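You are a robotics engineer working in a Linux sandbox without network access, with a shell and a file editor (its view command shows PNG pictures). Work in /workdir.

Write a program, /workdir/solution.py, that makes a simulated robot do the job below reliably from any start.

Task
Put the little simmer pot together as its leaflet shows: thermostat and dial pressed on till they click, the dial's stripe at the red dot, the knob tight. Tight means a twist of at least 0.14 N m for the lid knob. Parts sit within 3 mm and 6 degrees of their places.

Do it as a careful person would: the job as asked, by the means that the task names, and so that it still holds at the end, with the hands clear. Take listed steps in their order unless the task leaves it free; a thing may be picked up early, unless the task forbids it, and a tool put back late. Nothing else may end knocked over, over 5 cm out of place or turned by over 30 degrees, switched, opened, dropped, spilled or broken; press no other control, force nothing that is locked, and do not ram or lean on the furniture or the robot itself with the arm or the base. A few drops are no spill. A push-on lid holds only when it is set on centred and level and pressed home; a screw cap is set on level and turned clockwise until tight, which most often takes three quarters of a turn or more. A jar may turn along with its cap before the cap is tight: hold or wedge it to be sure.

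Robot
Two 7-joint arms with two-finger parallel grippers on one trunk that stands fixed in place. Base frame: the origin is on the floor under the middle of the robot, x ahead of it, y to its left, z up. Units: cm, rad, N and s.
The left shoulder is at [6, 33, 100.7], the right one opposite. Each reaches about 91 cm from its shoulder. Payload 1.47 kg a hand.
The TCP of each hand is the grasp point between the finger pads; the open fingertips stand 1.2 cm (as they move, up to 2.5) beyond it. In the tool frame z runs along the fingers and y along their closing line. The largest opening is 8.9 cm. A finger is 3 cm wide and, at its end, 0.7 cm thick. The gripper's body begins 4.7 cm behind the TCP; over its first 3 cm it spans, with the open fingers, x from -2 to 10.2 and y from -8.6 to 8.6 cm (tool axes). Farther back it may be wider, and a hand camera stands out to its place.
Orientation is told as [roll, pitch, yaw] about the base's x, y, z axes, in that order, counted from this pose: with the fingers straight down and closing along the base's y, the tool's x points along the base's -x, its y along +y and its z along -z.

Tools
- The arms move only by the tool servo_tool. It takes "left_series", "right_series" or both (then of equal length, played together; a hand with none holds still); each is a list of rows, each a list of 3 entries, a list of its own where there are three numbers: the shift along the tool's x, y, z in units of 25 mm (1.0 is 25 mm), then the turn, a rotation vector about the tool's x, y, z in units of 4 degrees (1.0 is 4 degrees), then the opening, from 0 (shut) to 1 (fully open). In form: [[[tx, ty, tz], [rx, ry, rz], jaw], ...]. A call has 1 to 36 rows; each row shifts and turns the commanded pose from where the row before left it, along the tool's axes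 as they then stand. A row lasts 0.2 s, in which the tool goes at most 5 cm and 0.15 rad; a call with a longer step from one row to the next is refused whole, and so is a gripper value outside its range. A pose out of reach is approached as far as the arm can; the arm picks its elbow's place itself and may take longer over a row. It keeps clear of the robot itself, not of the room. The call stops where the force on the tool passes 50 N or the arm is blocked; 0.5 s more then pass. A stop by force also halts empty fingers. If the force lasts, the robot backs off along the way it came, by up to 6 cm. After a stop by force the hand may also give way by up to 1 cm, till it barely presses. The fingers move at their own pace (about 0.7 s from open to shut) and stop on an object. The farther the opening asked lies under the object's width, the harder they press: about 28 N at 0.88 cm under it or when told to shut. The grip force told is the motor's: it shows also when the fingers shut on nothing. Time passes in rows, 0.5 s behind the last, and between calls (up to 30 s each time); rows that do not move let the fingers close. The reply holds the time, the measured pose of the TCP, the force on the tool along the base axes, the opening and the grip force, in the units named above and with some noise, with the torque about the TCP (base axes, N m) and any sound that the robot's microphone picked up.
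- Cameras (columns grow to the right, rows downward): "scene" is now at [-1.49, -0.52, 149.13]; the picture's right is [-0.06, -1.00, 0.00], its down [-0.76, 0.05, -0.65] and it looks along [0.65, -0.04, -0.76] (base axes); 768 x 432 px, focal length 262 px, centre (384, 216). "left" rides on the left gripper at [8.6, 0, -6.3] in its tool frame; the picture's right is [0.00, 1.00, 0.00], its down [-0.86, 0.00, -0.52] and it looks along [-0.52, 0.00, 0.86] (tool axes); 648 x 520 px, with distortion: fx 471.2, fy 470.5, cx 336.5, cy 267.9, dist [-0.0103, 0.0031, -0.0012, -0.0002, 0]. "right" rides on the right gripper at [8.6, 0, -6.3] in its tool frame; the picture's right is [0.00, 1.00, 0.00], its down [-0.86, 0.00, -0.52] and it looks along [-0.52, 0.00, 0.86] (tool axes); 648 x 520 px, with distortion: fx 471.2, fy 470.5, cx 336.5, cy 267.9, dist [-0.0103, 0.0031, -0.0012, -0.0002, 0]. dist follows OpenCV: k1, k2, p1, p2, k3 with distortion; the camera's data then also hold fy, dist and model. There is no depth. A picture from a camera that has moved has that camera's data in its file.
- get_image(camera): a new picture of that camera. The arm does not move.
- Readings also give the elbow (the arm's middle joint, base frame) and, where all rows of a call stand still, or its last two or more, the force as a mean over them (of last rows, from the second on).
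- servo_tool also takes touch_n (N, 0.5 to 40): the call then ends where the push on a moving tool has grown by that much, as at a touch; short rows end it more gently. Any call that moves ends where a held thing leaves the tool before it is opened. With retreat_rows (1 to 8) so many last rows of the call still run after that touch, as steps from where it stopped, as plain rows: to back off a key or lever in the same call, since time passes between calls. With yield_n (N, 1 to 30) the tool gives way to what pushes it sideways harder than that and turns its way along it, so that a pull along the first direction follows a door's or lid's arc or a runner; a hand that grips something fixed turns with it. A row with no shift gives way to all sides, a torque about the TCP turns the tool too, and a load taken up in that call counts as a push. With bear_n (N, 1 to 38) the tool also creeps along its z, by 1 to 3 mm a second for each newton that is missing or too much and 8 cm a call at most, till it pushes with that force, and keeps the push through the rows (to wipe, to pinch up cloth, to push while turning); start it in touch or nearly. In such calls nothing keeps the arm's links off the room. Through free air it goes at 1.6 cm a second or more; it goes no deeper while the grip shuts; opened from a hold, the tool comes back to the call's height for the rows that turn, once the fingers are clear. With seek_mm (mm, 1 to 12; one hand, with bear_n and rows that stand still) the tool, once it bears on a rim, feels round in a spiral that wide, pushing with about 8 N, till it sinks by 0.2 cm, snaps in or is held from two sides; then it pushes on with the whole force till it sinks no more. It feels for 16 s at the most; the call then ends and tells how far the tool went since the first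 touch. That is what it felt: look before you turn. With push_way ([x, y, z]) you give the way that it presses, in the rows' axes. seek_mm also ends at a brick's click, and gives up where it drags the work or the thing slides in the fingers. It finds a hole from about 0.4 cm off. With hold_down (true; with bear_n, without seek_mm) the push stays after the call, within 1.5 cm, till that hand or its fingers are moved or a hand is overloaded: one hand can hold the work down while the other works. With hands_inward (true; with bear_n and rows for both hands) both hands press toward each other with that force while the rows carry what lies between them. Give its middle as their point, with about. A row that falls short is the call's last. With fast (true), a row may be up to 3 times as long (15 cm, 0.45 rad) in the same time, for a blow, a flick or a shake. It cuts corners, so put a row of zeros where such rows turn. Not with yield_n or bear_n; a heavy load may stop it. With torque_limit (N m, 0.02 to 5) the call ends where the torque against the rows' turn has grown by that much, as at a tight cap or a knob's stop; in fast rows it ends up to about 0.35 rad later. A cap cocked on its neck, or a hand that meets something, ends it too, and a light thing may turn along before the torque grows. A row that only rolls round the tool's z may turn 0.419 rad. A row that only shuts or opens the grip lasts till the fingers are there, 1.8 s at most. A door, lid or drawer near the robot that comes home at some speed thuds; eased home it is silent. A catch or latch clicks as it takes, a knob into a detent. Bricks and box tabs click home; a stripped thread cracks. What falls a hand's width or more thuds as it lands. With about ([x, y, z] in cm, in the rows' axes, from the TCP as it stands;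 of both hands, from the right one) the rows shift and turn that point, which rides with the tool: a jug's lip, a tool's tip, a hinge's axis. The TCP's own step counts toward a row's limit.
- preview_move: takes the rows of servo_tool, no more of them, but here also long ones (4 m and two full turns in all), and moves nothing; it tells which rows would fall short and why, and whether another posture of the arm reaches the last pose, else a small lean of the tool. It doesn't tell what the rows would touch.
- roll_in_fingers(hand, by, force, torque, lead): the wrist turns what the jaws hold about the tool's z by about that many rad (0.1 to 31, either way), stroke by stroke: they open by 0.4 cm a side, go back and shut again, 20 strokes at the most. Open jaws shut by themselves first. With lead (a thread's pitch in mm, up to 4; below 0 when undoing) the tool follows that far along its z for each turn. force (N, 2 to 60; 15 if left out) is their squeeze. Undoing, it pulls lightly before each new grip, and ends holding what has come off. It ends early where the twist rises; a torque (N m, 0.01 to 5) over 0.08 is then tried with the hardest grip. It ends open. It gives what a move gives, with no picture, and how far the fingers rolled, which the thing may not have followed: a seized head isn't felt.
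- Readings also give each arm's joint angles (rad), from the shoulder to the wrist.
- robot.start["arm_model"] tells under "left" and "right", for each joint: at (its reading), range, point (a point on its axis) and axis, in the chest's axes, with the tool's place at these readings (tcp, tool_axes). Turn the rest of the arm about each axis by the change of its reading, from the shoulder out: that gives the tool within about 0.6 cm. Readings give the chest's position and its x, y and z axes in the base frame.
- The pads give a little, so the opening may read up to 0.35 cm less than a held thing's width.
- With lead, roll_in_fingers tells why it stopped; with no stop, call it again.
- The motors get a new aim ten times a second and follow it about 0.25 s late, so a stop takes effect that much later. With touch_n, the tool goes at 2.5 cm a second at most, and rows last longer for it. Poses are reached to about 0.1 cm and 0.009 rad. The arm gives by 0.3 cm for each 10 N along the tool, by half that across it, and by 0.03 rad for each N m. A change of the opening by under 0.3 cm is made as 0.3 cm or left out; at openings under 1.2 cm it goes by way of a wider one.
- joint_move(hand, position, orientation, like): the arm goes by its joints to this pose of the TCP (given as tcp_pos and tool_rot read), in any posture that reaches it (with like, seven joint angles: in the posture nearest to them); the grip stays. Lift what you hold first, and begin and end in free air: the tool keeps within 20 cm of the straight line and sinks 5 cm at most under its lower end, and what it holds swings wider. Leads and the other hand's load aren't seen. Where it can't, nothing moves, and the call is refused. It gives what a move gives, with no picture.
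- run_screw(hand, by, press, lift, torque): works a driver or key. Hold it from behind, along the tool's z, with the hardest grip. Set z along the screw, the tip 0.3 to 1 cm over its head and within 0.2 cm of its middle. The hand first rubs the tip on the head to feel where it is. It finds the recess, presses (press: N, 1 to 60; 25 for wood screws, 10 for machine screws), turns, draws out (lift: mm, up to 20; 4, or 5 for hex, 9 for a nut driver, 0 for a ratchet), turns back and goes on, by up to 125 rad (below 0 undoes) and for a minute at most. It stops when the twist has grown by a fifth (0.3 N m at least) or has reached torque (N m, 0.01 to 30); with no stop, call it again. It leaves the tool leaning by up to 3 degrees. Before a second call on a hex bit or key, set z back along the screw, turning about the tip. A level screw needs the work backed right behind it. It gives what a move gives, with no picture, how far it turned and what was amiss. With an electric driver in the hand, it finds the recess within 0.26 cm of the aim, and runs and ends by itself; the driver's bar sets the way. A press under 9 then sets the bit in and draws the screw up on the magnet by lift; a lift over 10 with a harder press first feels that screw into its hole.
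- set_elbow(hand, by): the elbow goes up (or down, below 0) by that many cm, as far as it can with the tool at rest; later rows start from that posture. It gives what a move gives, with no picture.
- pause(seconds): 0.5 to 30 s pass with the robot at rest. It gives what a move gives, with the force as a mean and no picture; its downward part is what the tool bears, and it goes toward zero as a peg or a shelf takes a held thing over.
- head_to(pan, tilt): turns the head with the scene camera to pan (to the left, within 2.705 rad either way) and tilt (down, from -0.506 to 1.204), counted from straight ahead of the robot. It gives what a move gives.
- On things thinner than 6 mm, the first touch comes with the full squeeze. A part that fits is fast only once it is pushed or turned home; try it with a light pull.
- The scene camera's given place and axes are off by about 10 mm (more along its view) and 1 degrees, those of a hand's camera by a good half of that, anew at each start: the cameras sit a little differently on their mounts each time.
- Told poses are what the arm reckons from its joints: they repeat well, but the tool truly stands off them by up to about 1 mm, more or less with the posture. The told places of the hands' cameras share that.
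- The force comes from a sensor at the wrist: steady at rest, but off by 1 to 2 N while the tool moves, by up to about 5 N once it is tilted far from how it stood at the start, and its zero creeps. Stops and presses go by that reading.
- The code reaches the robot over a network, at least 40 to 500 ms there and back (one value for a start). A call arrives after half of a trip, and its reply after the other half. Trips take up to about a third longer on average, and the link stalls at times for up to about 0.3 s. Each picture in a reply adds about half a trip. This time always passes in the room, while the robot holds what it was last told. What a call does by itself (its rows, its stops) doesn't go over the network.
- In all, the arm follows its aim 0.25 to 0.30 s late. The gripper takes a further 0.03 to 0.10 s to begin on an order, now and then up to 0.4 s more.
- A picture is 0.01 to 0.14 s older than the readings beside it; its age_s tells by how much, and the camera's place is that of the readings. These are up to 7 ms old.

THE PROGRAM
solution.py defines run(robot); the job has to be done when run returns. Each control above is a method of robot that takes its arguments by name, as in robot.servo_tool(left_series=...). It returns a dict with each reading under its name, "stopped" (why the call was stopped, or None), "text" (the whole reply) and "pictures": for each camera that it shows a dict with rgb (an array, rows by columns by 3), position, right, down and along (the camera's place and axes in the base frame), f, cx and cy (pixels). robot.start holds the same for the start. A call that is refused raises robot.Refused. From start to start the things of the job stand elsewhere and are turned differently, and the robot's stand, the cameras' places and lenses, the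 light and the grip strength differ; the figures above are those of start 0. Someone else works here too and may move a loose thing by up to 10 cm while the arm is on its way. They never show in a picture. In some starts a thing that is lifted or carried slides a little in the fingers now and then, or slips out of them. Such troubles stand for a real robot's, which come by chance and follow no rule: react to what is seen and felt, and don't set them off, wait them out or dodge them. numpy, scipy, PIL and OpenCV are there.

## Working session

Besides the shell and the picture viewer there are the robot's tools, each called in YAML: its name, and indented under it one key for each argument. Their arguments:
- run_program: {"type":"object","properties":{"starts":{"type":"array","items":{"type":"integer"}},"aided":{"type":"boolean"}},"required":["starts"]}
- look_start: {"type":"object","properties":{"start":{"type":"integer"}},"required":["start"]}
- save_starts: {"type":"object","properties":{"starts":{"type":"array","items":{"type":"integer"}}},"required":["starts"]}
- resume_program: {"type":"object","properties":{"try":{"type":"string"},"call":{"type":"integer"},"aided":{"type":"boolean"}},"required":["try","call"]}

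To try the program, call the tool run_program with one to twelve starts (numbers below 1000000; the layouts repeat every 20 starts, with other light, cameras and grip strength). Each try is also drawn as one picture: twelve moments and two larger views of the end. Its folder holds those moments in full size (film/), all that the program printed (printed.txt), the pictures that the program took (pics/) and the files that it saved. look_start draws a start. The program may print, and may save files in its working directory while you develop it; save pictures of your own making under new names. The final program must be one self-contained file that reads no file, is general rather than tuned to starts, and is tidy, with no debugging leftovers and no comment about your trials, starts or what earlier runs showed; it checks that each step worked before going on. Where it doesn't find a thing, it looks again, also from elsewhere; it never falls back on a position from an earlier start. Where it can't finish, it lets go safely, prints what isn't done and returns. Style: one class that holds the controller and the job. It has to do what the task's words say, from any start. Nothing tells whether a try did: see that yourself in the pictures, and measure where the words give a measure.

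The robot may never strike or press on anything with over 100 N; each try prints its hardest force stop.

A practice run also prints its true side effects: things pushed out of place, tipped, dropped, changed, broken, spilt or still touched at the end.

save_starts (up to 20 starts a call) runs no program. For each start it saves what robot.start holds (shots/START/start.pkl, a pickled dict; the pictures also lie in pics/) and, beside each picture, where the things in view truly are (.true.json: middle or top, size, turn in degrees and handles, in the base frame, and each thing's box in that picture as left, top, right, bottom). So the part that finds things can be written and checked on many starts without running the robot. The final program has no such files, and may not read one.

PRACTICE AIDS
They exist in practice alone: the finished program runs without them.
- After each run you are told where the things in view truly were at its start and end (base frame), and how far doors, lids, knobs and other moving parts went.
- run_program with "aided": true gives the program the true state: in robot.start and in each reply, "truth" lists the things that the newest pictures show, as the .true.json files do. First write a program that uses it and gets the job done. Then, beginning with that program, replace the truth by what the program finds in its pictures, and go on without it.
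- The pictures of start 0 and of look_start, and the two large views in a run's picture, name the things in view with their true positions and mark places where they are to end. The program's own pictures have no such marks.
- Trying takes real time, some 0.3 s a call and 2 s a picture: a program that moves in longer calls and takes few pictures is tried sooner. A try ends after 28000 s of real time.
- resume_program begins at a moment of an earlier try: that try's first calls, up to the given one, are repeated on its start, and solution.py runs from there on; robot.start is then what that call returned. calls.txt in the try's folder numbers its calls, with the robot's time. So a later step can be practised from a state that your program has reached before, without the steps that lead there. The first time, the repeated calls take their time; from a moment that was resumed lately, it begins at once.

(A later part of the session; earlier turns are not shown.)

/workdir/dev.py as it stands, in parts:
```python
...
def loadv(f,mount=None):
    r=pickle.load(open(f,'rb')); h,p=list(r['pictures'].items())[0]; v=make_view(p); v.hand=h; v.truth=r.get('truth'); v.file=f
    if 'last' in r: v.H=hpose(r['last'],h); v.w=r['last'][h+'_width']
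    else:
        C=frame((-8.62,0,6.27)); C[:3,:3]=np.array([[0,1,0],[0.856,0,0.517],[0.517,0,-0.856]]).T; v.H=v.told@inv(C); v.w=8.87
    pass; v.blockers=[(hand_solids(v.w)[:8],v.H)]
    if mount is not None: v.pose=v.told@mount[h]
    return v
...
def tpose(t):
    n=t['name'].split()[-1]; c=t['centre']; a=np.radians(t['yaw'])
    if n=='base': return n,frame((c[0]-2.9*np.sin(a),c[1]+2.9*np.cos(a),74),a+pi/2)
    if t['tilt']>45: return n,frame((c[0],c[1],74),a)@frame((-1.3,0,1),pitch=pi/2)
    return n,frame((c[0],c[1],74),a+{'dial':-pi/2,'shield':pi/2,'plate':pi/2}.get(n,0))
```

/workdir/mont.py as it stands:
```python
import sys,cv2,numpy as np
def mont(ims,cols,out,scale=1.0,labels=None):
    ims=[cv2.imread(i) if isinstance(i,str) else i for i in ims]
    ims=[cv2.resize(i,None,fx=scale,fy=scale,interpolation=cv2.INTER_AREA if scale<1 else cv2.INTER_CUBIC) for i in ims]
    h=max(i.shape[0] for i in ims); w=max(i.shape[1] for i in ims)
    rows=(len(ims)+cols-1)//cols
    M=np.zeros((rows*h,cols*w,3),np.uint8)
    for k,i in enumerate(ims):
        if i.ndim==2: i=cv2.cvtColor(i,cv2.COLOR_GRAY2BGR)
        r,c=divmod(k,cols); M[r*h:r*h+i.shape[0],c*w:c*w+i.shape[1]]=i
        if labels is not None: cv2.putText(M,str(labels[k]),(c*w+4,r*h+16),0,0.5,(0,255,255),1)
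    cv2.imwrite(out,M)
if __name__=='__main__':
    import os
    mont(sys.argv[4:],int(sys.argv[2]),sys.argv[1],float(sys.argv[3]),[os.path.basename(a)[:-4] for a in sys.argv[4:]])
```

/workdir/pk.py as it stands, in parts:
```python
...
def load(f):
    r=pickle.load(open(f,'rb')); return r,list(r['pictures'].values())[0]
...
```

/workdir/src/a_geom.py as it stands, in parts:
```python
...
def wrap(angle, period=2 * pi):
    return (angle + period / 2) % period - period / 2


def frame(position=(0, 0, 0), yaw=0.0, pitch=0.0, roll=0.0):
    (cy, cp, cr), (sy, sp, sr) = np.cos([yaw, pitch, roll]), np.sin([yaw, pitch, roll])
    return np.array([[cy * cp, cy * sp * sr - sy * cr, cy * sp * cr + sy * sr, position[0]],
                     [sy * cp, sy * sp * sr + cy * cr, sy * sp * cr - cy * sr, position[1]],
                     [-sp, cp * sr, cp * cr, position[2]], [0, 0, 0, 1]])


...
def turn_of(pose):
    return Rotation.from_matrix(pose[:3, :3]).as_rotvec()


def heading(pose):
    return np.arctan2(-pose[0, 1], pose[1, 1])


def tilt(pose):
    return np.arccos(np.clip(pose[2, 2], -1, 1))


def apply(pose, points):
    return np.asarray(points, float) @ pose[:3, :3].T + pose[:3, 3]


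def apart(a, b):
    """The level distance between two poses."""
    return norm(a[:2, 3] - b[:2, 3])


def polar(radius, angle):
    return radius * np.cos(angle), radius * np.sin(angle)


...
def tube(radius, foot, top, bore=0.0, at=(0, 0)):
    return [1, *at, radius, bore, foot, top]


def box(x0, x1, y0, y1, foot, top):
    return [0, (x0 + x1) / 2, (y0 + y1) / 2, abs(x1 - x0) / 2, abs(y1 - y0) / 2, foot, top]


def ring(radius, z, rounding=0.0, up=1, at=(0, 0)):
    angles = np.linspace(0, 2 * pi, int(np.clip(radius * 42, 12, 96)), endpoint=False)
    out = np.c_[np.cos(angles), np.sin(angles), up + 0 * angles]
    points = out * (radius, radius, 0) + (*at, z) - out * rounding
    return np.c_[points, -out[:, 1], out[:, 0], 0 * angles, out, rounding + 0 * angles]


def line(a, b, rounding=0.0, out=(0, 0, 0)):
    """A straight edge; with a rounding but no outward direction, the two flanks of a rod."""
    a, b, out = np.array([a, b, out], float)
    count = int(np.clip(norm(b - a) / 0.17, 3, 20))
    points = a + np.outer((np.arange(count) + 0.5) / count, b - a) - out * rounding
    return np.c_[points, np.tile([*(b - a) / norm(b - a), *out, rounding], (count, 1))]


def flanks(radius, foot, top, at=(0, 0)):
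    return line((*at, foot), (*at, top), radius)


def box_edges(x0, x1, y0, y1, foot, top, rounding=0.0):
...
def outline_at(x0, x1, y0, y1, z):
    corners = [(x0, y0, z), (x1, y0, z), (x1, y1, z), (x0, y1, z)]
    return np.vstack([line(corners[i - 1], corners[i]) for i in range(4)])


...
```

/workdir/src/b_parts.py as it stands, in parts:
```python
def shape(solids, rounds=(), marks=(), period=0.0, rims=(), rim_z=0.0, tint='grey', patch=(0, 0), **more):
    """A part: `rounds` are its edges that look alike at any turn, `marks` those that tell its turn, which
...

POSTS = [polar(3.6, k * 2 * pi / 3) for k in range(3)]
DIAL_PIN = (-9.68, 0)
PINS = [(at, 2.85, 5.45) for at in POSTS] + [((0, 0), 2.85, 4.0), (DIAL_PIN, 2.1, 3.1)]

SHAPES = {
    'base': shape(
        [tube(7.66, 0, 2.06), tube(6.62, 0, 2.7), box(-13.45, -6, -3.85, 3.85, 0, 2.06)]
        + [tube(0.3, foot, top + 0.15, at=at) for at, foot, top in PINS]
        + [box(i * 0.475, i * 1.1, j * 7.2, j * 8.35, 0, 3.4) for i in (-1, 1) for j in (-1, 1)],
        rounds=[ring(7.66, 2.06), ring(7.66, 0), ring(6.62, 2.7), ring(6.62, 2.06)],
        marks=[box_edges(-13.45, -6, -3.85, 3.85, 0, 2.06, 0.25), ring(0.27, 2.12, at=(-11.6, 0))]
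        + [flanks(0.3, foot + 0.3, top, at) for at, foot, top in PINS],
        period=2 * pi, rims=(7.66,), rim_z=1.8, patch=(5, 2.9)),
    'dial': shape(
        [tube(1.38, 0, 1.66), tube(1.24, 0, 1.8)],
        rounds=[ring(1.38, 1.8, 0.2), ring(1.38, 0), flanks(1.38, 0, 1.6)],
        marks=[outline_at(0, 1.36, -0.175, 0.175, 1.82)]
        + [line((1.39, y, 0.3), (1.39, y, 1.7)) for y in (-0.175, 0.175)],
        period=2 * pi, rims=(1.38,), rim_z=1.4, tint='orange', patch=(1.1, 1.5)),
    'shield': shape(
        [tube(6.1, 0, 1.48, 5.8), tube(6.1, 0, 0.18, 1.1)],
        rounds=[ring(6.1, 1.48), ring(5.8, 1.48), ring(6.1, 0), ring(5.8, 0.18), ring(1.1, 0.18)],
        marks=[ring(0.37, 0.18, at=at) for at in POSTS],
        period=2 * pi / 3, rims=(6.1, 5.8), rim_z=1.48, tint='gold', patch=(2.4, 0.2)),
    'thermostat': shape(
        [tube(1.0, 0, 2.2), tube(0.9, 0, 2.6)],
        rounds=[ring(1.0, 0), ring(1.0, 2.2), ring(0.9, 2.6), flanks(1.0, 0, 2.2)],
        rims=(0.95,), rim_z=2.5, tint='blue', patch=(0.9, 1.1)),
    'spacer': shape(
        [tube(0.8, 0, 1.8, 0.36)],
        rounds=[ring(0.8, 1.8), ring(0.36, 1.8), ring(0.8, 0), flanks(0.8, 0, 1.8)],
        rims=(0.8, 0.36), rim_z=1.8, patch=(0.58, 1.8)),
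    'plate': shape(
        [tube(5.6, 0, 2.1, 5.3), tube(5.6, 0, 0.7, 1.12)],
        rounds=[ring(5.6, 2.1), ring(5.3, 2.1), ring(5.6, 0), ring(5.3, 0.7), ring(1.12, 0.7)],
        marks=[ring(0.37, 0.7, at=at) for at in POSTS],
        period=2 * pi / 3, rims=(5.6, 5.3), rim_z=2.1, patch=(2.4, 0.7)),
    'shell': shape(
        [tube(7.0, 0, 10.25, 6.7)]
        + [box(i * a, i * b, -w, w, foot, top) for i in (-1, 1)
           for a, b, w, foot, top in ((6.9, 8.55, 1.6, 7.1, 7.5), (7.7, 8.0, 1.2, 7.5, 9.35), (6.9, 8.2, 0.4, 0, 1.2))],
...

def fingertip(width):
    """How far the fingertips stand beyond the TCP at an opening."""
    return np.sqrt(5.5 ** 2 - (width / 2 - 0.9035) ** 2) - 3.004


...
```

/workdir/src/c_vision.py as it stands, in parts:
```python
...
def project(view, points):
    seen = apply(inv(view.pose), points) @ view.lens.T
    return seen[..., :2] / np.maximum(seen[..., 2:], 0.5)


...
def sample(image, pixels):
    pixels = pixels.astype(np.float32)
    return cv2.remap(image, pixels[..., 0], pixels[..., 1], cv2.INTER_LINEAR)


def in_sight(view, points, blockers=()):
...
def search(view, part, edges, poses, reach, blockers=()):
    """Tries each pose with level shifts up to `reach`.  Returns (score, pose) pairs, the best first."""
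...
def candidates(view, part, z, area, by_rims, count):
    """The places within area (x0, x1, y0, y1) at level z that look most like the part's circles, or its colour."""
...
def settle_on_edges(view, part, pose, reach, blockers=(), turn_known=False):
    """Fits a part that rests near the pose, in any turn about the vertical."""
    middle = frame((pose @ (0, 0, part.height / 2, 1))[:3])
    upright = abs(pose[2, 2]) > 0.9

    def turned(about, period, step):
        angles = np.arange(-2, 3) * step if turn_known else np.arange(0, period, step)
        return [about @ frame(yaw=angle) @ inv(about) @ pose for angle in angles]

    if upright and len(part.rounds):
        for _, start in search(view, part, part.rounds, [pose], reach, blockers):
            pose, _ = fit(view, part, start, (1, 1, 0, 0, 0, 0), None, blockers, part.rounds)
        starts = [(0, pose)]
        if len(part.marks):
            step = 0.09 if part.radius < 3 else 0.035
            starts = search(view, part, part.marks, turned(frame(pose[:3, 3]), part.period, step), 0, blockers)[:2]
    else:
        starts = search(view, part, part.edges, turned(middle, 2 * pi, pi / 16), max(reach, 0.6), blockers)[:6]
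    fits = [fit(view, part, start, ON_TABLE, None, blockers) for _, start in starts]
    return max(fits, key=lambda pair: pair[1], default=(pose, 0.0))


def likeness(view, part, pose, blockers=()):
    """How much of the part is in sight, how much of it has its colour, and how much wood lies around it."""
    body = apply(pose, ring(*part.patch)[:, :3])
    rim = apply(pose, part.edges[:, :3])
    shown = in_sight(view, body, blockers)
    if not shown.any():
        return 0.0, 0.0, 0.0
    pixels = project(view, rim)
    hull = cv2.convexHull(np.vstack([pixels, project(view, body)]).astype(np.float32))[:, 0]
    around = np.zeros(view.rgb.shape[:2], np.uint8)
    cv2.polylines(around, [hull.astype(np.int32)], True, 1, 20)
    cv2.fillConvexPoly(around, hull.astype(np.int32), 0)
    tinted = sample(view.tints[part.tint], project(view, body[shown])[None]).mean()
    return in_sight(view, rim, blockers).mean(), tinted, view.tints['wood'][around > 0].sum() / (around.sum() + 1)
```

View /workdir/v/b.png

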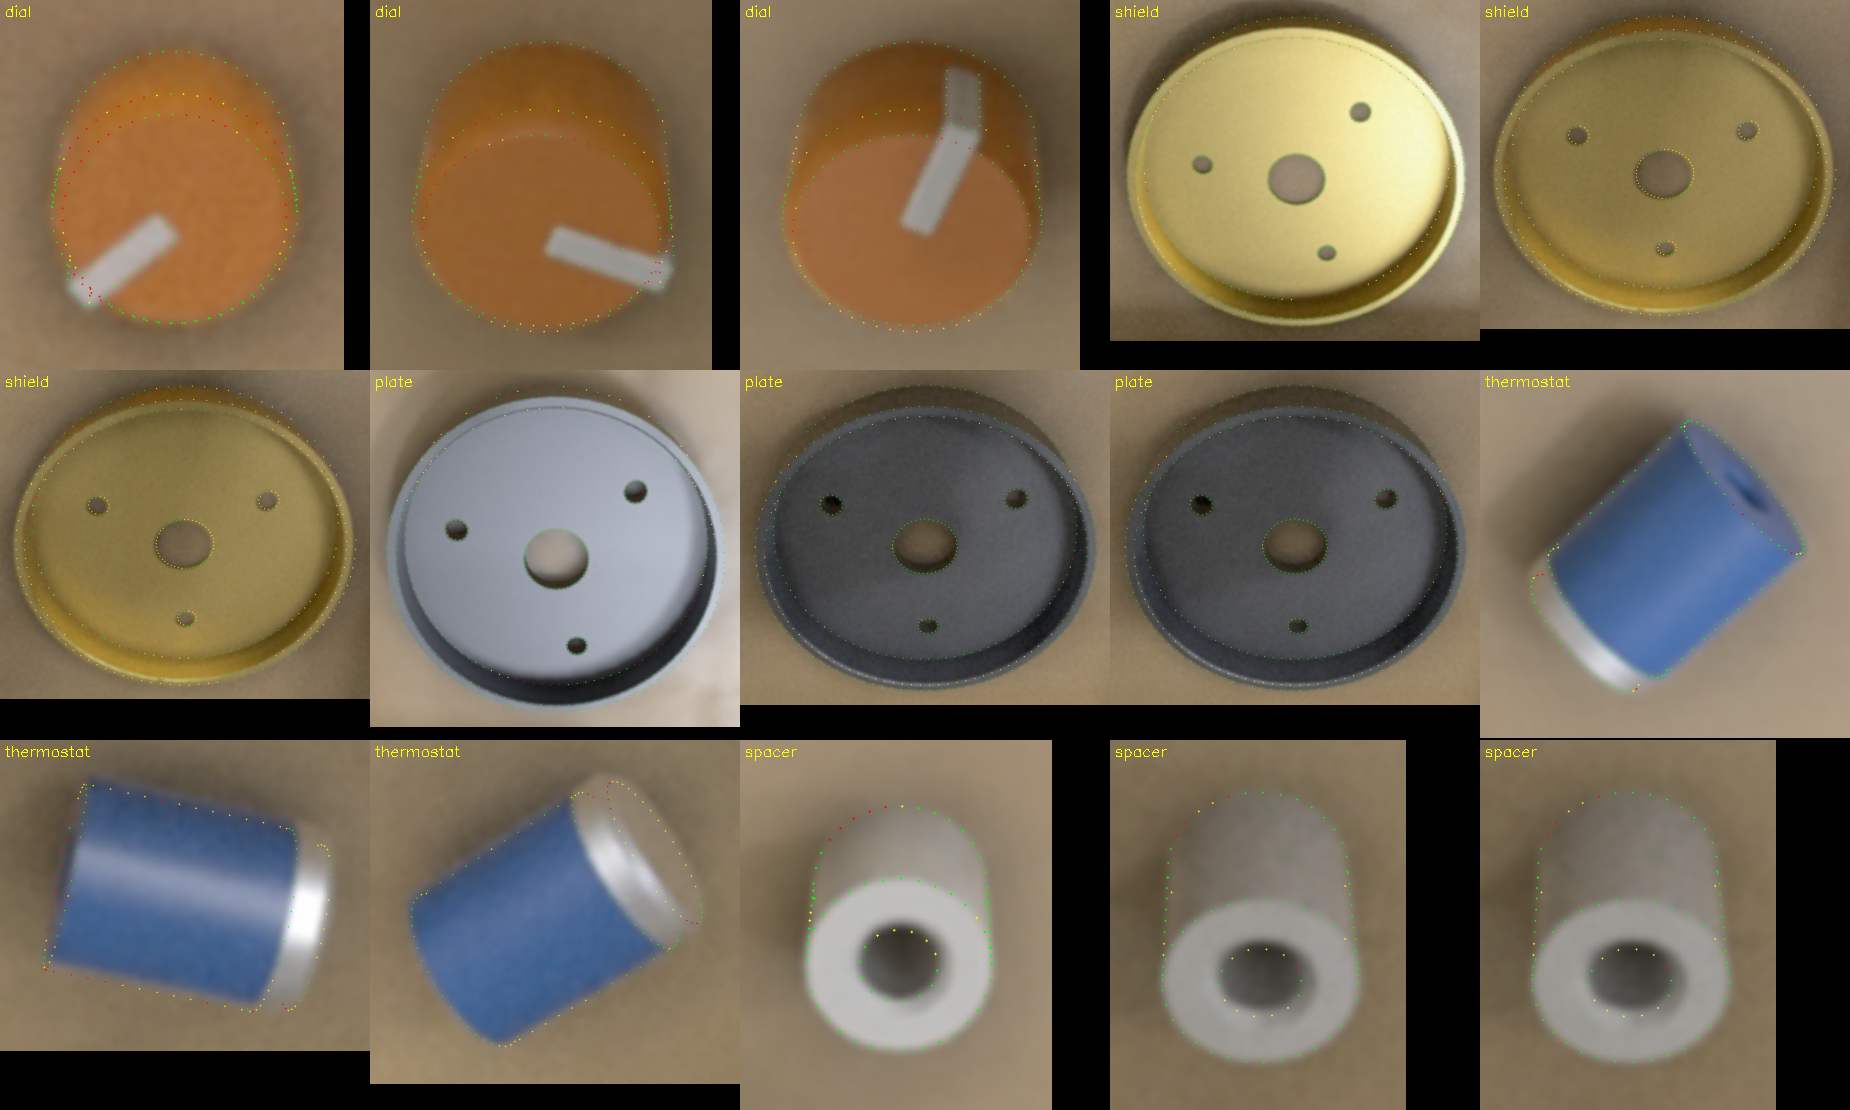

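View /workdir/v/a.png

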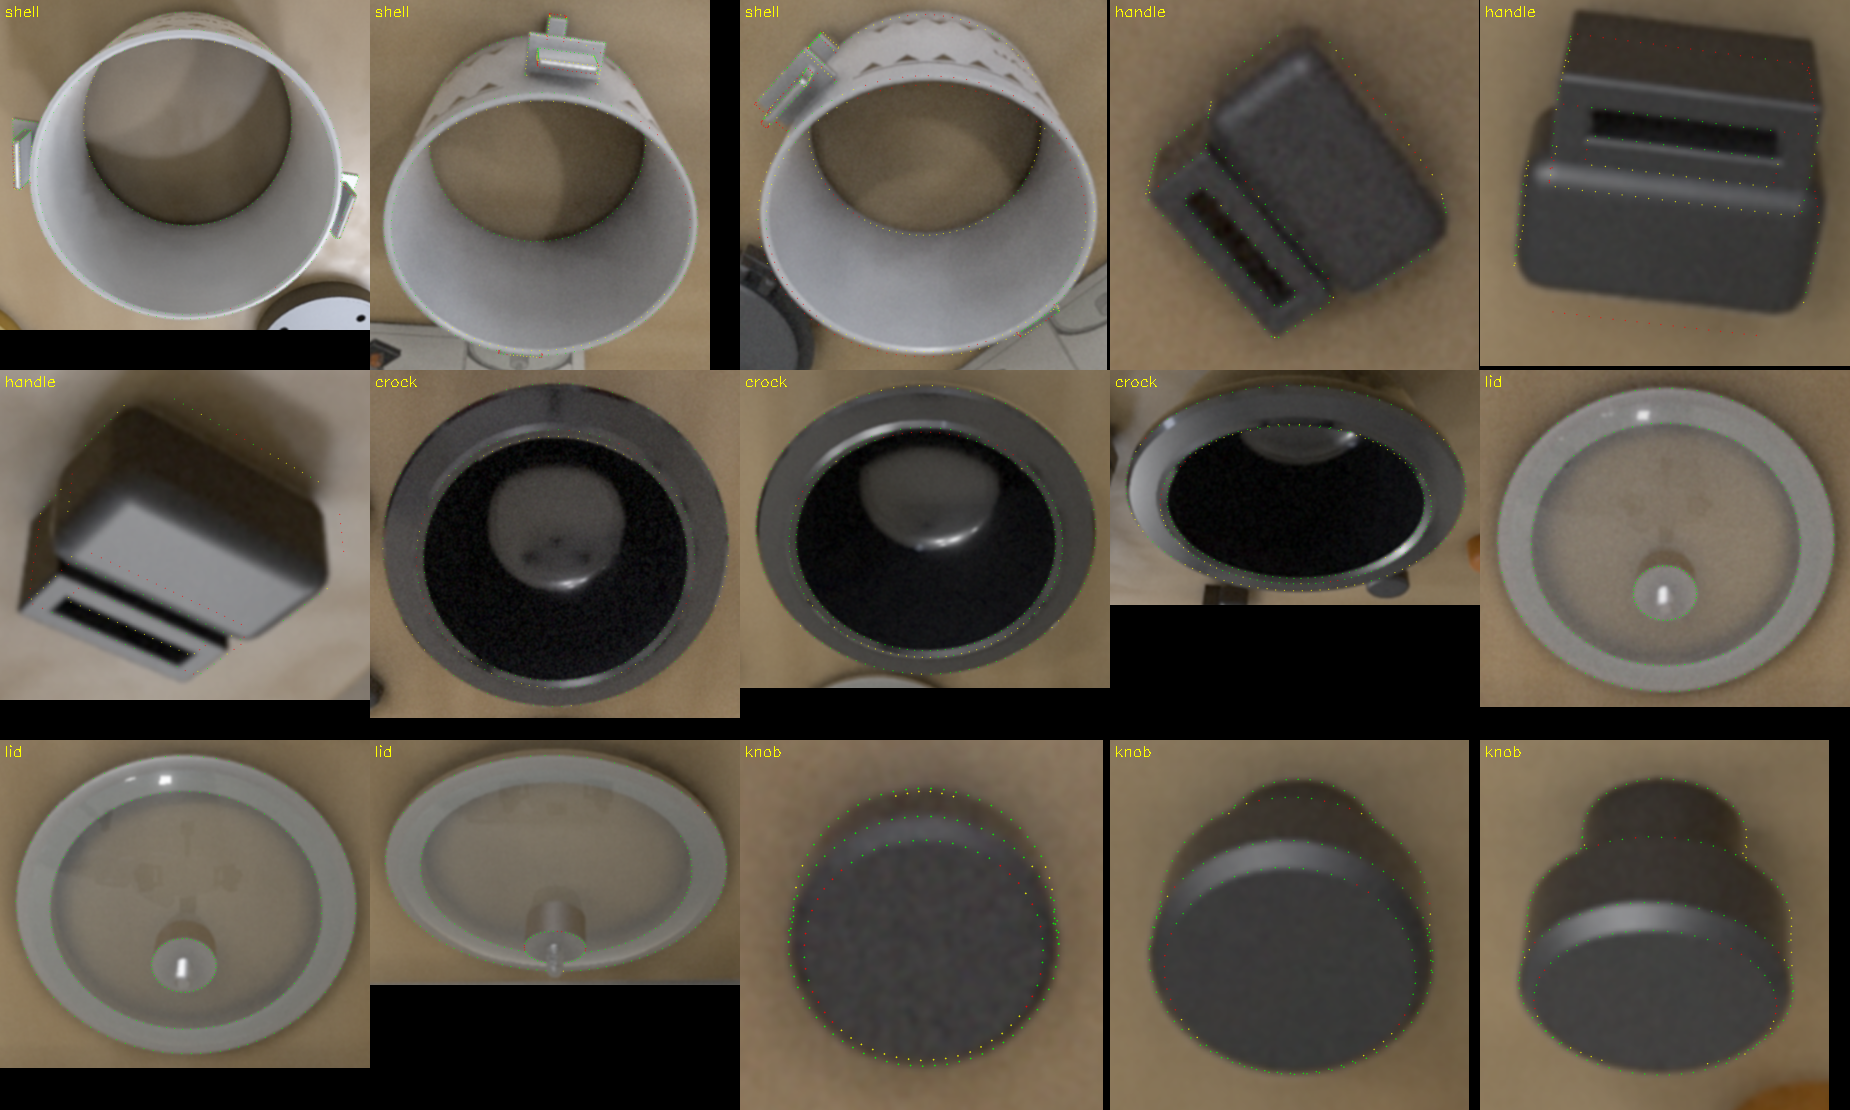

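```bash
cd /workdir; python3 - <<'E'
s=open('src/b_parts.py').read()
i=s.index('POSTS ='); j=s.index('def fingertip')
s=s[:i]+'''POSTS = [polar(3.6, k * 2 * pi / 3) for k in range(3)]
DIAL_PIN = (-9.7, 0)
PINS = [(at, 3.0, 5.43) for at in POSTS] + [((0, 0), 3.0, 3.99), (DIAL_PIN, 2.1, 3.08)]
PANEL = box_edges(-13.37, -6, -3.96, 3.96, 0, 2.1, 0.47)
SHELL_FITTINGS = [(side * a, side * b, -half, half, foot, top) for side in (-1, 1) for a, b, half, foot, top in (
    (6.8, 8.54, 1.58, 7.5, 7.68), (7.69, 7.99, 1.18, 7.68, 9.45), (6.9, 8.15, 0.44, 0, 1.1))]

SHAPES = {
    'base': shape(
        [tube(7.7, 0, 2.0), tube(6.63, 0, 2.73), tube(6.44, 0, 2.98), box(-13.37, -6, -3.96, 3.96, 0, 2.1)]
        + [tube(0.29, foot, top, at=at) for at, foot, top in PINS]
        + [box(i * 0.5, i * 1.25, j * 7.2, j * 8.35, 0, 3.4) for i in (-1, 1) for j in (-1, 1)],
        rounds=[ring(7.7, 2.0), ring(6.63, 2.73), ring(6.44, 2.98)],
        marks=[PANEL[PANEL[:, 8] >= 0], ring(0.25, 2.16, at=(-11.65, 0))]
        + [edge for at, foot, top in PINS for edge in (flanks(0.29, foot + 0.3, top, at), ring(0.29, top, at=at))],
        period=2 * pi, rims=(7.7,), rim_z=2.0, patch=(5, 3)),
    'dial': shape(
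        [tube(1.4, 0, 1.53), tube(1.27, 0, 1.8)],
        rounds=[ring(1.4, 1.53), ring(1.27, 1.8), ring(1.4, 0), flanks(1.4, 0.1, 1.53)],
        marks=[outline_at(0.1, 1.46, -0.19, 0.19, 1.81)]
        + [line((1.46, y, 0.4), (1.46, y, 1.7)) for y in (-0.19, 0.19)],
        period=2 * pi, rims=(1.36,), rim_z=1.6, tint='orange', patch=(1.2, 0.9)),
    'shield': shape(
        [tube(6.11, 0, 1.42, 5.8), tube(6.11, 0, 0.13, 1.1)],
        rounds=[ring(6.11, 1.42), ring(5.8, 1.42), ring(6.11, 0), ring(5.8, 0.13), ring(1.1, 0.13)],
        marks=[ring(0.38, 0.13, at=at) for at in POSTS],
        period=2 * pi / 3, rims=(6.11, 5.8), rim_z=1.42, tint='gold', patch=(2.4, 0.2)),
    'thermostat': shape(
        [tube(0.99, 0, 2.2), tube(0.89, 0, 2.59)],
        rounds=[ring(0.99, 0), ring(0.99, 2.2), ring(0.89, 2.59), flanks(0.99, 0, 2.2)],
        rims=(0.95,), rim_z=2.5, tint='blue', patch=(0.8, 0.3)),
    'spacer': shape(
        [tube(0.8, 0, 1.8, 0.36)],
        rounds=[ring(0.8, 1.8), ring(0.36, 1.8), ring(0.8, 0), flanks(0.8, 0, 1.8)],
        rims=(0.8, 0.36), rim_z=1.8, patch=(0.58, 1.8)),
    'plate': shape(
        [tube(5.6, 0, 2.1, 5.3), tube(5.6, 0, 0.69, 1.13)],
        rounds=[ring(5.6, 2.1), ring(5.3, 2.1), ring(5.6, 0), ring(5.3, 0.69), ring(1.13, 0.69)],
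        marks=[ring(0.375, 0.69, at=at) for at in POSTS],
        period=2 * pi / 3, rims=(5.6, 5.3), rim_z=2.1, patch=(2.4, 0.7)),
    'shell': shape(
        [tube(7.0, 0.2, 10.28, 6.68)] + [box(*size) for size in SHELL_FITTINGS],
        rounds=[ring(7.0, 10.28), ring(6.68, 10.28), ring(7.0, 0.2), ring(6.68, 0.2), flanks(7.0, 0.2, 10.28)],
        marks=[box_edges(*size) for size in SHELL_FITTINGS],
        period=pi, rims=(7.0, 6.68), rim_z=10.28, patch=(6.84, 10.28)),
    'handle': shape(
        [box(-1.83, -0.45, -1.67, 1.67, 0, 1.98), box(-0.52, 1.78, -2.07, 2.07, 0, 2.0)],
        marks=[box_edges(-1.83, -0.57, -1.67, 1.67, 0, 1.98), box_edges(-0.52, 1.78, -2.07, 2.07, 0, 2.0, 0.52),
               outline_at(-1.42, -0.98, -1.24, 1.24, 1.98)],
        period=2 * pi, rim_z=1.2, patch=(1.2, 1.5)),
    'crock': shape(
        [tube(7.39, 7.3, 7.76, 5.8), tube(6.1, 4, 7.76, 5.5), tube(5.0, 0, 4)],
        rounds=[ring(7.39, 7.76), ring(5.63, 7.98), ring(5.89, 8.16)],
        rims=(7.39, 5.63), rim_z=7.85, tint='dark', patch=(5.0, 7.9)),
    'lid': shape(
        [tube(6.42, 0.6, 0.75, 5.2), tube(1.1, 2.4, 3.66), tube(0.3, 3.6, 4.8)],
        rounds=[ring(6.42, 0.93), ring(5.2, 0.76), ring(1.1, 3.66)],
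        rims=(6.42, 5.2), rim_z=0.85, patch=(5.8, 0.85)),
    'knob': shape(
        [tube(1.6, 1.49, 2.47), tube(1.4, 1.49, 2.7), tube(1.05, 0, 1.49)],
        rounds=[ring(1.6, 2.47), ring(1.4, 2.7), ring(1.6, 1.49), ring(1.05, 0), flanks(1.6, 1.49, 2.47),
                flanks(1.05, 0, 1.49)],
        rims=(1.6,), rim_z=2.2, patch=(1.0, 2.6)),
}


'''+s[j:]
open('src/b_parts.py','w').write(s)
s=open('src/c_vision.py').read()
s=s.replace("""        starts = search(view, part, part.edges, turned(middle, 2 * pi, pi / 16), max(reach, 0.6), blockers)[:6]
""","""        ranked = search(view, part, part.edges, turned(middle, 2 * pi, pi / 30), max(reach, 0.6), blockers)
        sectors = {round(wrap(turn_of(start @ inv(pose))[2]) * 2): (rank, start) for rank, start in ranked[::-1]}
        starts = sorted(sectors.values(), key=lambda pair: -pair[0])[:5]
""")
s=s.replace("""    return max(fits, key=lambda pair: pair[1], default=(pose, 0.0))
""","""    return max(fits, key=lambda pair: pair[1] * (1 + tint_share(view, part, pair[0], blockers)), default=(pose, 0.0))
""")
i=s.index('def likeness')
s=s[:i]+'''def tint_share(view, part, pose, blockers=()):
    body = apply(pose, ring(*part.patch)[:, :3])
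    body = body[in_sight(view, body, blockers)]
    return sample(view.tints[part.tint], project(view, body)[None]).mean() if len(body) else 0.0


def wood_share(view, part, pose):
    """How much bare table lies round the part."""
    hull = cv2.convexHull(project(view, apply(pose, part.edges[:, :3])).astype(np.int32))
    around = np.zeros(view.rgb.shape[:2], np.uint8)
    cv2.polylines(around, [hull], True, 1, 20)
    cv2.fillConvexPoly(around, hull, 0)
    return view.tints['wood'][around > 0].sum() / (around.sum() + 1)


def sight_share(view, part, pose, blockers=()):
    return in_sight(view, apply(pose, part.edges[:, :3]), blockers).mean()


'''
open('src/c_vision.py','w').write(s)
E
cat > t4.py <<'E'
from dev import *
M=pickle.load(open('mounts.pkl','rb')); rows=[]
LY=frame((-1.3,0,1),pitch=pi/2)
t0=time.time(); n=0
for f in sorted(glob.glob('runs/009*/*.pkl')+glob.glob('runs/007*/*survey.pkl')):
    if '_cal' in f: continue
    d=os.path.dirname(f); h='left' if '_left_' in f else 'right'; sv='survey' in f
    if not sv and ((d,h) not in M or (d,h)==('runs/009_start35','left')): continue
    v=loadv(f,None if sv else {h:M[d,h][0]}); T=[tpose(t) for t in v.truth if 'leaf' not in t['name']]; n+=1
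    for k,part in SHAPES.items():
        got=[]
        for rest in [np.eye(4)]+[LY]*(k=='thermostat'):
            rim=rest[2,2]>.9 and len(part.rims)>0
            for xy in candidates(v,part,74+(part.rim_z if rest[2,2]>.9 else 1.2),(15,100,-65,60),rim,2 if part.radius>3 else 6):
                Q,s=settle_on_edges(v,part,frame((*xy,74))@rest,0.4 if rim else 0.9)
                m=[(apart(Q,P),np.degrees(abs(wrap(heading(Q)-heading(P),part.period))) if part.period else 0,tilt(inv(Q)@P)) for kk,P in T if kk==k]; m=min(m,default=(9,0,0))
                ok=m[0]<1.5 and m[1]<8 and m[2]<0.3; got.append(Q if ok else np.eye(4))
                rows.append((f,k,rest[2,2]>.9,ok,m,s,tint_share(v,part,Q),wood_share(v,part,Q),sight_share(v,part,Q),Q))
        for kk,P in T:
            if kk==k and sight_share(v,part,P,[(SHAPES[a].solids,b) for a,b in T if b is not P])>0.75 and not any(apart(P,Q)<1.5 for Q in got): print('MISS',f,k,P[:2,3],[(np.array(r[4]),round(r[5],2)) for r in rows if r[0]==f and r[1]==k and r[4][0]<2])
print((time.time()-t0)/n,'s per view'); pickle.dump(rows,open('rows.pkl','wb'))
E
cat > t5.py <<'E'
from dev import *
rows=pickle.load(open('rows.pkl','rb'))
for key in sorted({(r[1],r[2]) for r in rows}):
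    R=[r for r in rows if (r[1],r[2])==key and r[8]>0.7]; A=np.array([r[5:8] for r in R if r[3]]); print(key,len(A),'min',A.min(0),'10%',np.percentile(A,10,0),'med',np.median(A,0))
    for r in sorted([r for r in R if not r[3] and r[7]>0.25],key=lambda r:-r[5]*(0.3+min(r[6],0.7)))[:4]: print('     false',r[0][14:],np.array(r[4]),np.array(r[5:9]),r[9][:2,3])
E
python3 t4.py; python3 t5.py
```

```text
MISS runs/009_start20/im001_right_survey.pkl base [62.5   0.05] [(array([ 1.68, 97.83,  0.  ]), np.float64(0.27))]
MISS runs/009_start20/im012_left_survey.pkl thermostat [52.4  17.01] [(array([0.93, 0.  , 1.57]), np.float64(0.37)), (array([1.94, 0.  , 3.14]), np.float64(0.72))]
MISS runs/009_start20/im013_left_survey.pkl shield [88.2 38.2] [(array([ 0.63, 11.03,  0.  ]), np.float64(0.26))]
MISS runs/009_start28/im001_right_survey.pkl base [58.1  -3.25] [(array([  1.96, 112.09,   0.  ]), np.float64(0.25))]
MISS runs/009_start28/im002_right_survey.pkl dial [ 49.3 -37.8] [(array([ 0.86, 27.99,  0.  ]), np.float64(0.6))]
MISS runs/009_start28/im012_left_survey.pkl base [58.1  -3.25] [(array([  1.48, 136.29,   0.  ]), np.float64(0.24))]Traceback (most recent call last):
  File "/workdir/t4.py", line 20, in <module>
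    if kk==k and sight_share(v,part,P,[(SHAPES[a].solids,b) for a,b in T if b is not P])>0.75 and not any(apart(P,Q)<1.5 for Q in got): print('MISS',f,k,P[:2,3],[(np.array(r[4]),round(r[5],2)) for r in rows if r[0]==f and r[1]==k and r[4][0]<2])
                                        ~~~~~~^^^
KeyError: 'rack'
Traceback (most recent call last):
  File "/workdir/t5.py", line 2, in <module>
    rows=pickle.load(open('rows.pkl','rb'))
                     ~~~~^^^^^^^^^^^^^^^^^
FileNotFoundError: [Errno 2] No such file or directory: 'rows.pkl'
```

```bash
cd /workdir; sed -i "s/if 'leaf' not in t\['name'\]\]/if t['name'].split()[-1] in SHAPES]/" t4.py; python3 t4.py | sed 's/np.float64//g; s/array//g' | cut -c1-170; python3 t5.py
```

```text
MISS runs/009_start20/im001_right_survey.pkl base [62.5   0.05] [(([ 1.68, 97.83,  0.  ]), (0.27))]
MISS runs/009_start20/im012_left_survey.pkl thermostat [52.4  17.01] [(([0.93, 0.  , 1.57]), (0.37)), (([1.94, 0.  , 3.14]), (0.72))]
MISS runs/009_start20/im013_left_survey.pkl shield [88.2 38.2] [(([ 0.63, 11.03,  0.  ]), (0.26))]
MISS runs/009_start28/im001_right_survey.pkl base [58.1  -3.25] [(([  1.96, 112.09,   0.  ]), (0.25))]
MISS runs/009_start28/im002_right_survey.pkl dial [ 49.3 -37.8] [(([ 0.86, 27.99,  0.  ]), (0.6))]
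MISS runs/009_start28/im012_left_survey.pkl base [58.1  -3.25] [(([  1.48, 136.29,   0.  ]), (0.24))]
MISS runs/009_start35/im001_right_survey.pkl base [66.1   0.65] [(([  0.67, 107.16,   0.  ]), (0.27))]
MISS runs/009_start35/im013_left_survey.pkl handle [47.  11.7] []
MISS runs/009_start35/im014_left_survey.pkl shield [77.4 38.7] [(([ 0.22, 55.53,  0.  ]), (0.29))]
MISS runs/009_start36/im013_left_survey.pkl shell [48.5 19.5] []
2.862766299928938 s per view
('base', np.True_) 16 min [0.21 1.   0.61] 10% [0.22 1.   0.69] med [0.26 1.   0.76]
     false 33/im001_right_survey.pkl [1.52 3.29 0.  ] [0.28 1.   0.8  1.  ] [70.72  0.36]
     false 35/im009_right_crock.pkl [22.38 63.64  0.  ] [0.27 0.91 0.33 1.  ] [ 68.21 -21.63]
     false 35/im001_right_survey.pkl [  0.67 107.16   0.  ] [0.27 1.   0.81 1.  ] [66.23 -0.01]
     false 20/im001_right_survey.pkl [30.85 91.02  0.  ] [0.27 0.85 0.41 0.89] [31.66 -0.94]
('crock', np.True_) 13 min [0.2  0.78 0.65] 10% [0.27 0.85 0.82] med [0.7  0.96 1.  ]
     false 31/im013_left_survey.pkl [20.86  0.    0.  ] [0.38 1.   0.85 1.  ] [ 58.79 -11.88]
     false 35/im001_right_survey.pkl [20.15  0.    0.  ] [0.36 0.94 0.86 1.  ] [63.97  1.1 ]
     false 33/im013_left_survey.pkl [21.14  0.    0.  ] [0.36 0.97 0.86 1.  ] [67.52  1.01]
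     false 33/im014_left_survey.pkl [21.15  0.    0.  ] [0.36 0.98 0.86 1.  ] [67.53  1.01]
('dial', np.True_) 26 min [0.4  0.46 0.52] 10% [0.59 0.78 0.89] med [0.66 0.92 0.96]
     false 28/im002_right_survey.pkl [ 0.86 27.99  0.  ] [0.6  0.93 0.98 1.  ] [ 50.09 -38.12]
     false 28/im013_left_survey.pkl [96.72 17.22  0.  ] [0.38 0.97 0.49 1.  ] [39.44 58.41]
     false 28/im020_left_plate.pkl [92.3   8.81  0.  ] [0.31 1.   0.32 0.82] [43.35 54.31]
     false 18/im008_left_survey.pkl [80.14 14.97  0.  ] [0.28 0.61 0.42 1.  ] [33.74 50.72]
('handle', np.True_) 55 min [0.64 0.77 0.63] 10% [0.67 0.82 0.74] med [0.77 0.99 0.86]
     false 36/im002_right_survey.pkl [34.44 51.02  0.  ] [0.52 1.   0.61 0.7 ] [ 67.21 -14.71]
     false 35/im013_left_survey.pkl [11.18 79.2   0.  ] [0.5  0.92 0.34 1.  ] [54.34  3.26]
     false 31/im014_left_survey.pkl [41.19 39.    0.  ] [0.5  0.69 0.6  0.73] [57.09  3.75]
     false 31/im002_right_survey.pkl [ 29.88 133.41   0.  ] [0.47 1.   0.3  0.79] [ 81.84 -30.59]
('knob', np.True_) 22 min [0.58 1.   0.96] 10% [0.64 1.   1.  ] med [0.7 1.  1. ]
     false 35/im001_right_survey.pkl [43.99  0.    0.  ] [0.44 0.98 0.65 1.  ] [46.11 11.09]
     false 20/im002_right_survey.pkl [16.69  0.    0.  ] [0.43 1.   0.67 1.  ] [ 55.22 -29.56]
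     false 31/im002_right_survey.pkl [16.65  0.    0.  ] [0.42 0.85 0.69 1.  ] [ 51.44 -37.22]
     false 31/im013_left_survey.pkl [56.12  0.    0.  ] [0.41 1.   0.36 0.76] [83.6   7.16]
('lid', np.True_) 15 min [0.73 1.   0.69] 10% [0.75 1.   0.85] med [0.88 1.   0.99]
     false 31/im014_left_survey.pkl [68.04  0.    0.  ] [0.35 0.7  0.7  1.  ] [47.99 10.39]
     false 28/im013_left_survey.pkl [79.89  0.    0.  ] [0.38 0.63 0.94 1.  ] [41.42 29.74]
     false 20/im013_left_survey.pkl [78.41  0.    0.  ] [0.34 0.69 0.62 1.  ] [57.25 37.72]
     false 31/im013_left_survey.pkl [67.76  0.    0.  ] [0.32 0.81 0.63 1.  ] [47.62  9.93]
('plate', np.True_) 17 min [0.31 1.   0.34] 10% [0.42 1.   0.51] med [0.65 1.   0.67]
     false 20/im013_left_survey.pkl [ 0.7  16.69  0.  ] [0.36 1.   0.45 1.  ] [57.31 36.63]
     false 33/im014_left_survey.pkl [63.35 54.49  0.  ] [0.33 0.91 0.65 0.71] [ 68.24 -21.39]
     false 28/im013_left_survey.pkl [ 1.46 17.83  0.  ] [0.32 1.   0.64 1.  ] [42.1  28.74]
     false 28/im021_left_shell.pkl [2.2  7.27 0.  ] [0.29 0.85 0.64 1.  ] [42.52 28.12]
('shell', np.True_) 17 min [0.4  0.95 0.71] 10% [0.48 1.   0.76] med [0.61 1.   0.92]
     false 18/im002_right_survey.pkl [55.63 81.82  0.  ] [0.23 0.93 0.86 1.  ] [ 57.93 -35.33]
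     false 35/im013_left_survey.pkl [36.49 30.8   0.  ] [0.21 0.98 1.   0.7 ] [ 66.24 -17.89]
     false 20/im012_left_survey.pkl [36.94  5.76  0.  ] [0.18 0.99 0.95 0.91] [ 68.43 -17.14]
     false 35/im014_left_survey.pkl [22.36 79.88  0.  ] [0.15 0.83 0.68 1.  ] [52.48 35.69]
('shield', np.True_) 11 min [0.59 1.   0.5 ] 10% [0.6  1.   0.53] med [0.61 1.   0.85]
     false 35/im014_left_survey.pkl [ 0.22 55.53  0.  ] [0.29 1.   0.92 1.  ] [77.61 38.65]
     false 28/im021_left_shell.pkl [ 1.52 26.38  0.  ] [0.27 0.88 0.69 0.84] [69.16 34.2 ]
     false 20/im013_left_survey.pkl [ 0.63 11.03  0.  ] [0.26 1.   0.77 1.  ] [87.57 38.17]
     false 20/im020_left_shell.pkl [ 1.29 27.49  0.  ] [0.26 0.98 0.71 0.86] [87.53 37.1 ]
('spacer', np.True_) 74 min [0.18 0.25 0.08] 10% [0.57 1.   0.58] med [0.8  1.   0.99]
     false 35/im002_right_survey.pkl [25.81  0.    0.  ] [0.51 0.82 0.39 1.  ] [ 59.94 -21.98]
     false 18/im002_right_survey.pkl [22.78  0.    0.  ] [0.49 0.75 0.63 1.  ] [ 31.14 -16.17]
     false 36/im002_right_survey.pkl [32.97  0.    0.  ] [0.49 0.86 0.67 1.  ] [ 32.55 -25.97]
     false 20/im009_right_lid.pkl [36.03  0.    0.  ] [0.48 0.99 0.51 0.75] [ 54.02 -31.61]
('thermostat', np.False_) 17 min [0.59 0.53 0.42] 10% [0.69 0.61 0.65] med [0.8  1.   0.89]
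     false 20/im012_left_survey.pkl [1.94 0.   3.14] [0.72 1.   0.73 1.  ] [54.3  17.43]
     false 28/im021_left_shell.pkl [0.97 0.   1.57] [0.56 0.61 0.98 0.89] [40.16  9.75]
     false 28/im022_left_handle.pkl [1.36 0.   1.57] [0.46 0.   0.97 1.  ] [39.74 11.15]
('thermostat', np.True_) 13 min [0.34 0.   0.82] 10% [0.36 0.   0.82] med [0.64 0.   0.97]
     false 31/im001_right_survey.pkl [0.79 0.   1.57] [0.46 0.76 0.7  1.  ] [50.93 -0.03]
     false 31/im013_left_survey.pkl [2.04 0.   1.57] [0.55 0.52 0.61 1.  ] [51.98 -0.89]
     false 36/im021_left_plate.pkl [1.45 0.   1.57] [0.39 0.77 0.74 0.77] [36.86 32.3 ]
     false 20/im001_right_survey.pkl [1.97 0.   1.57] [0.46 0.47 0.63 1.  ] [53.66 15.49]
```

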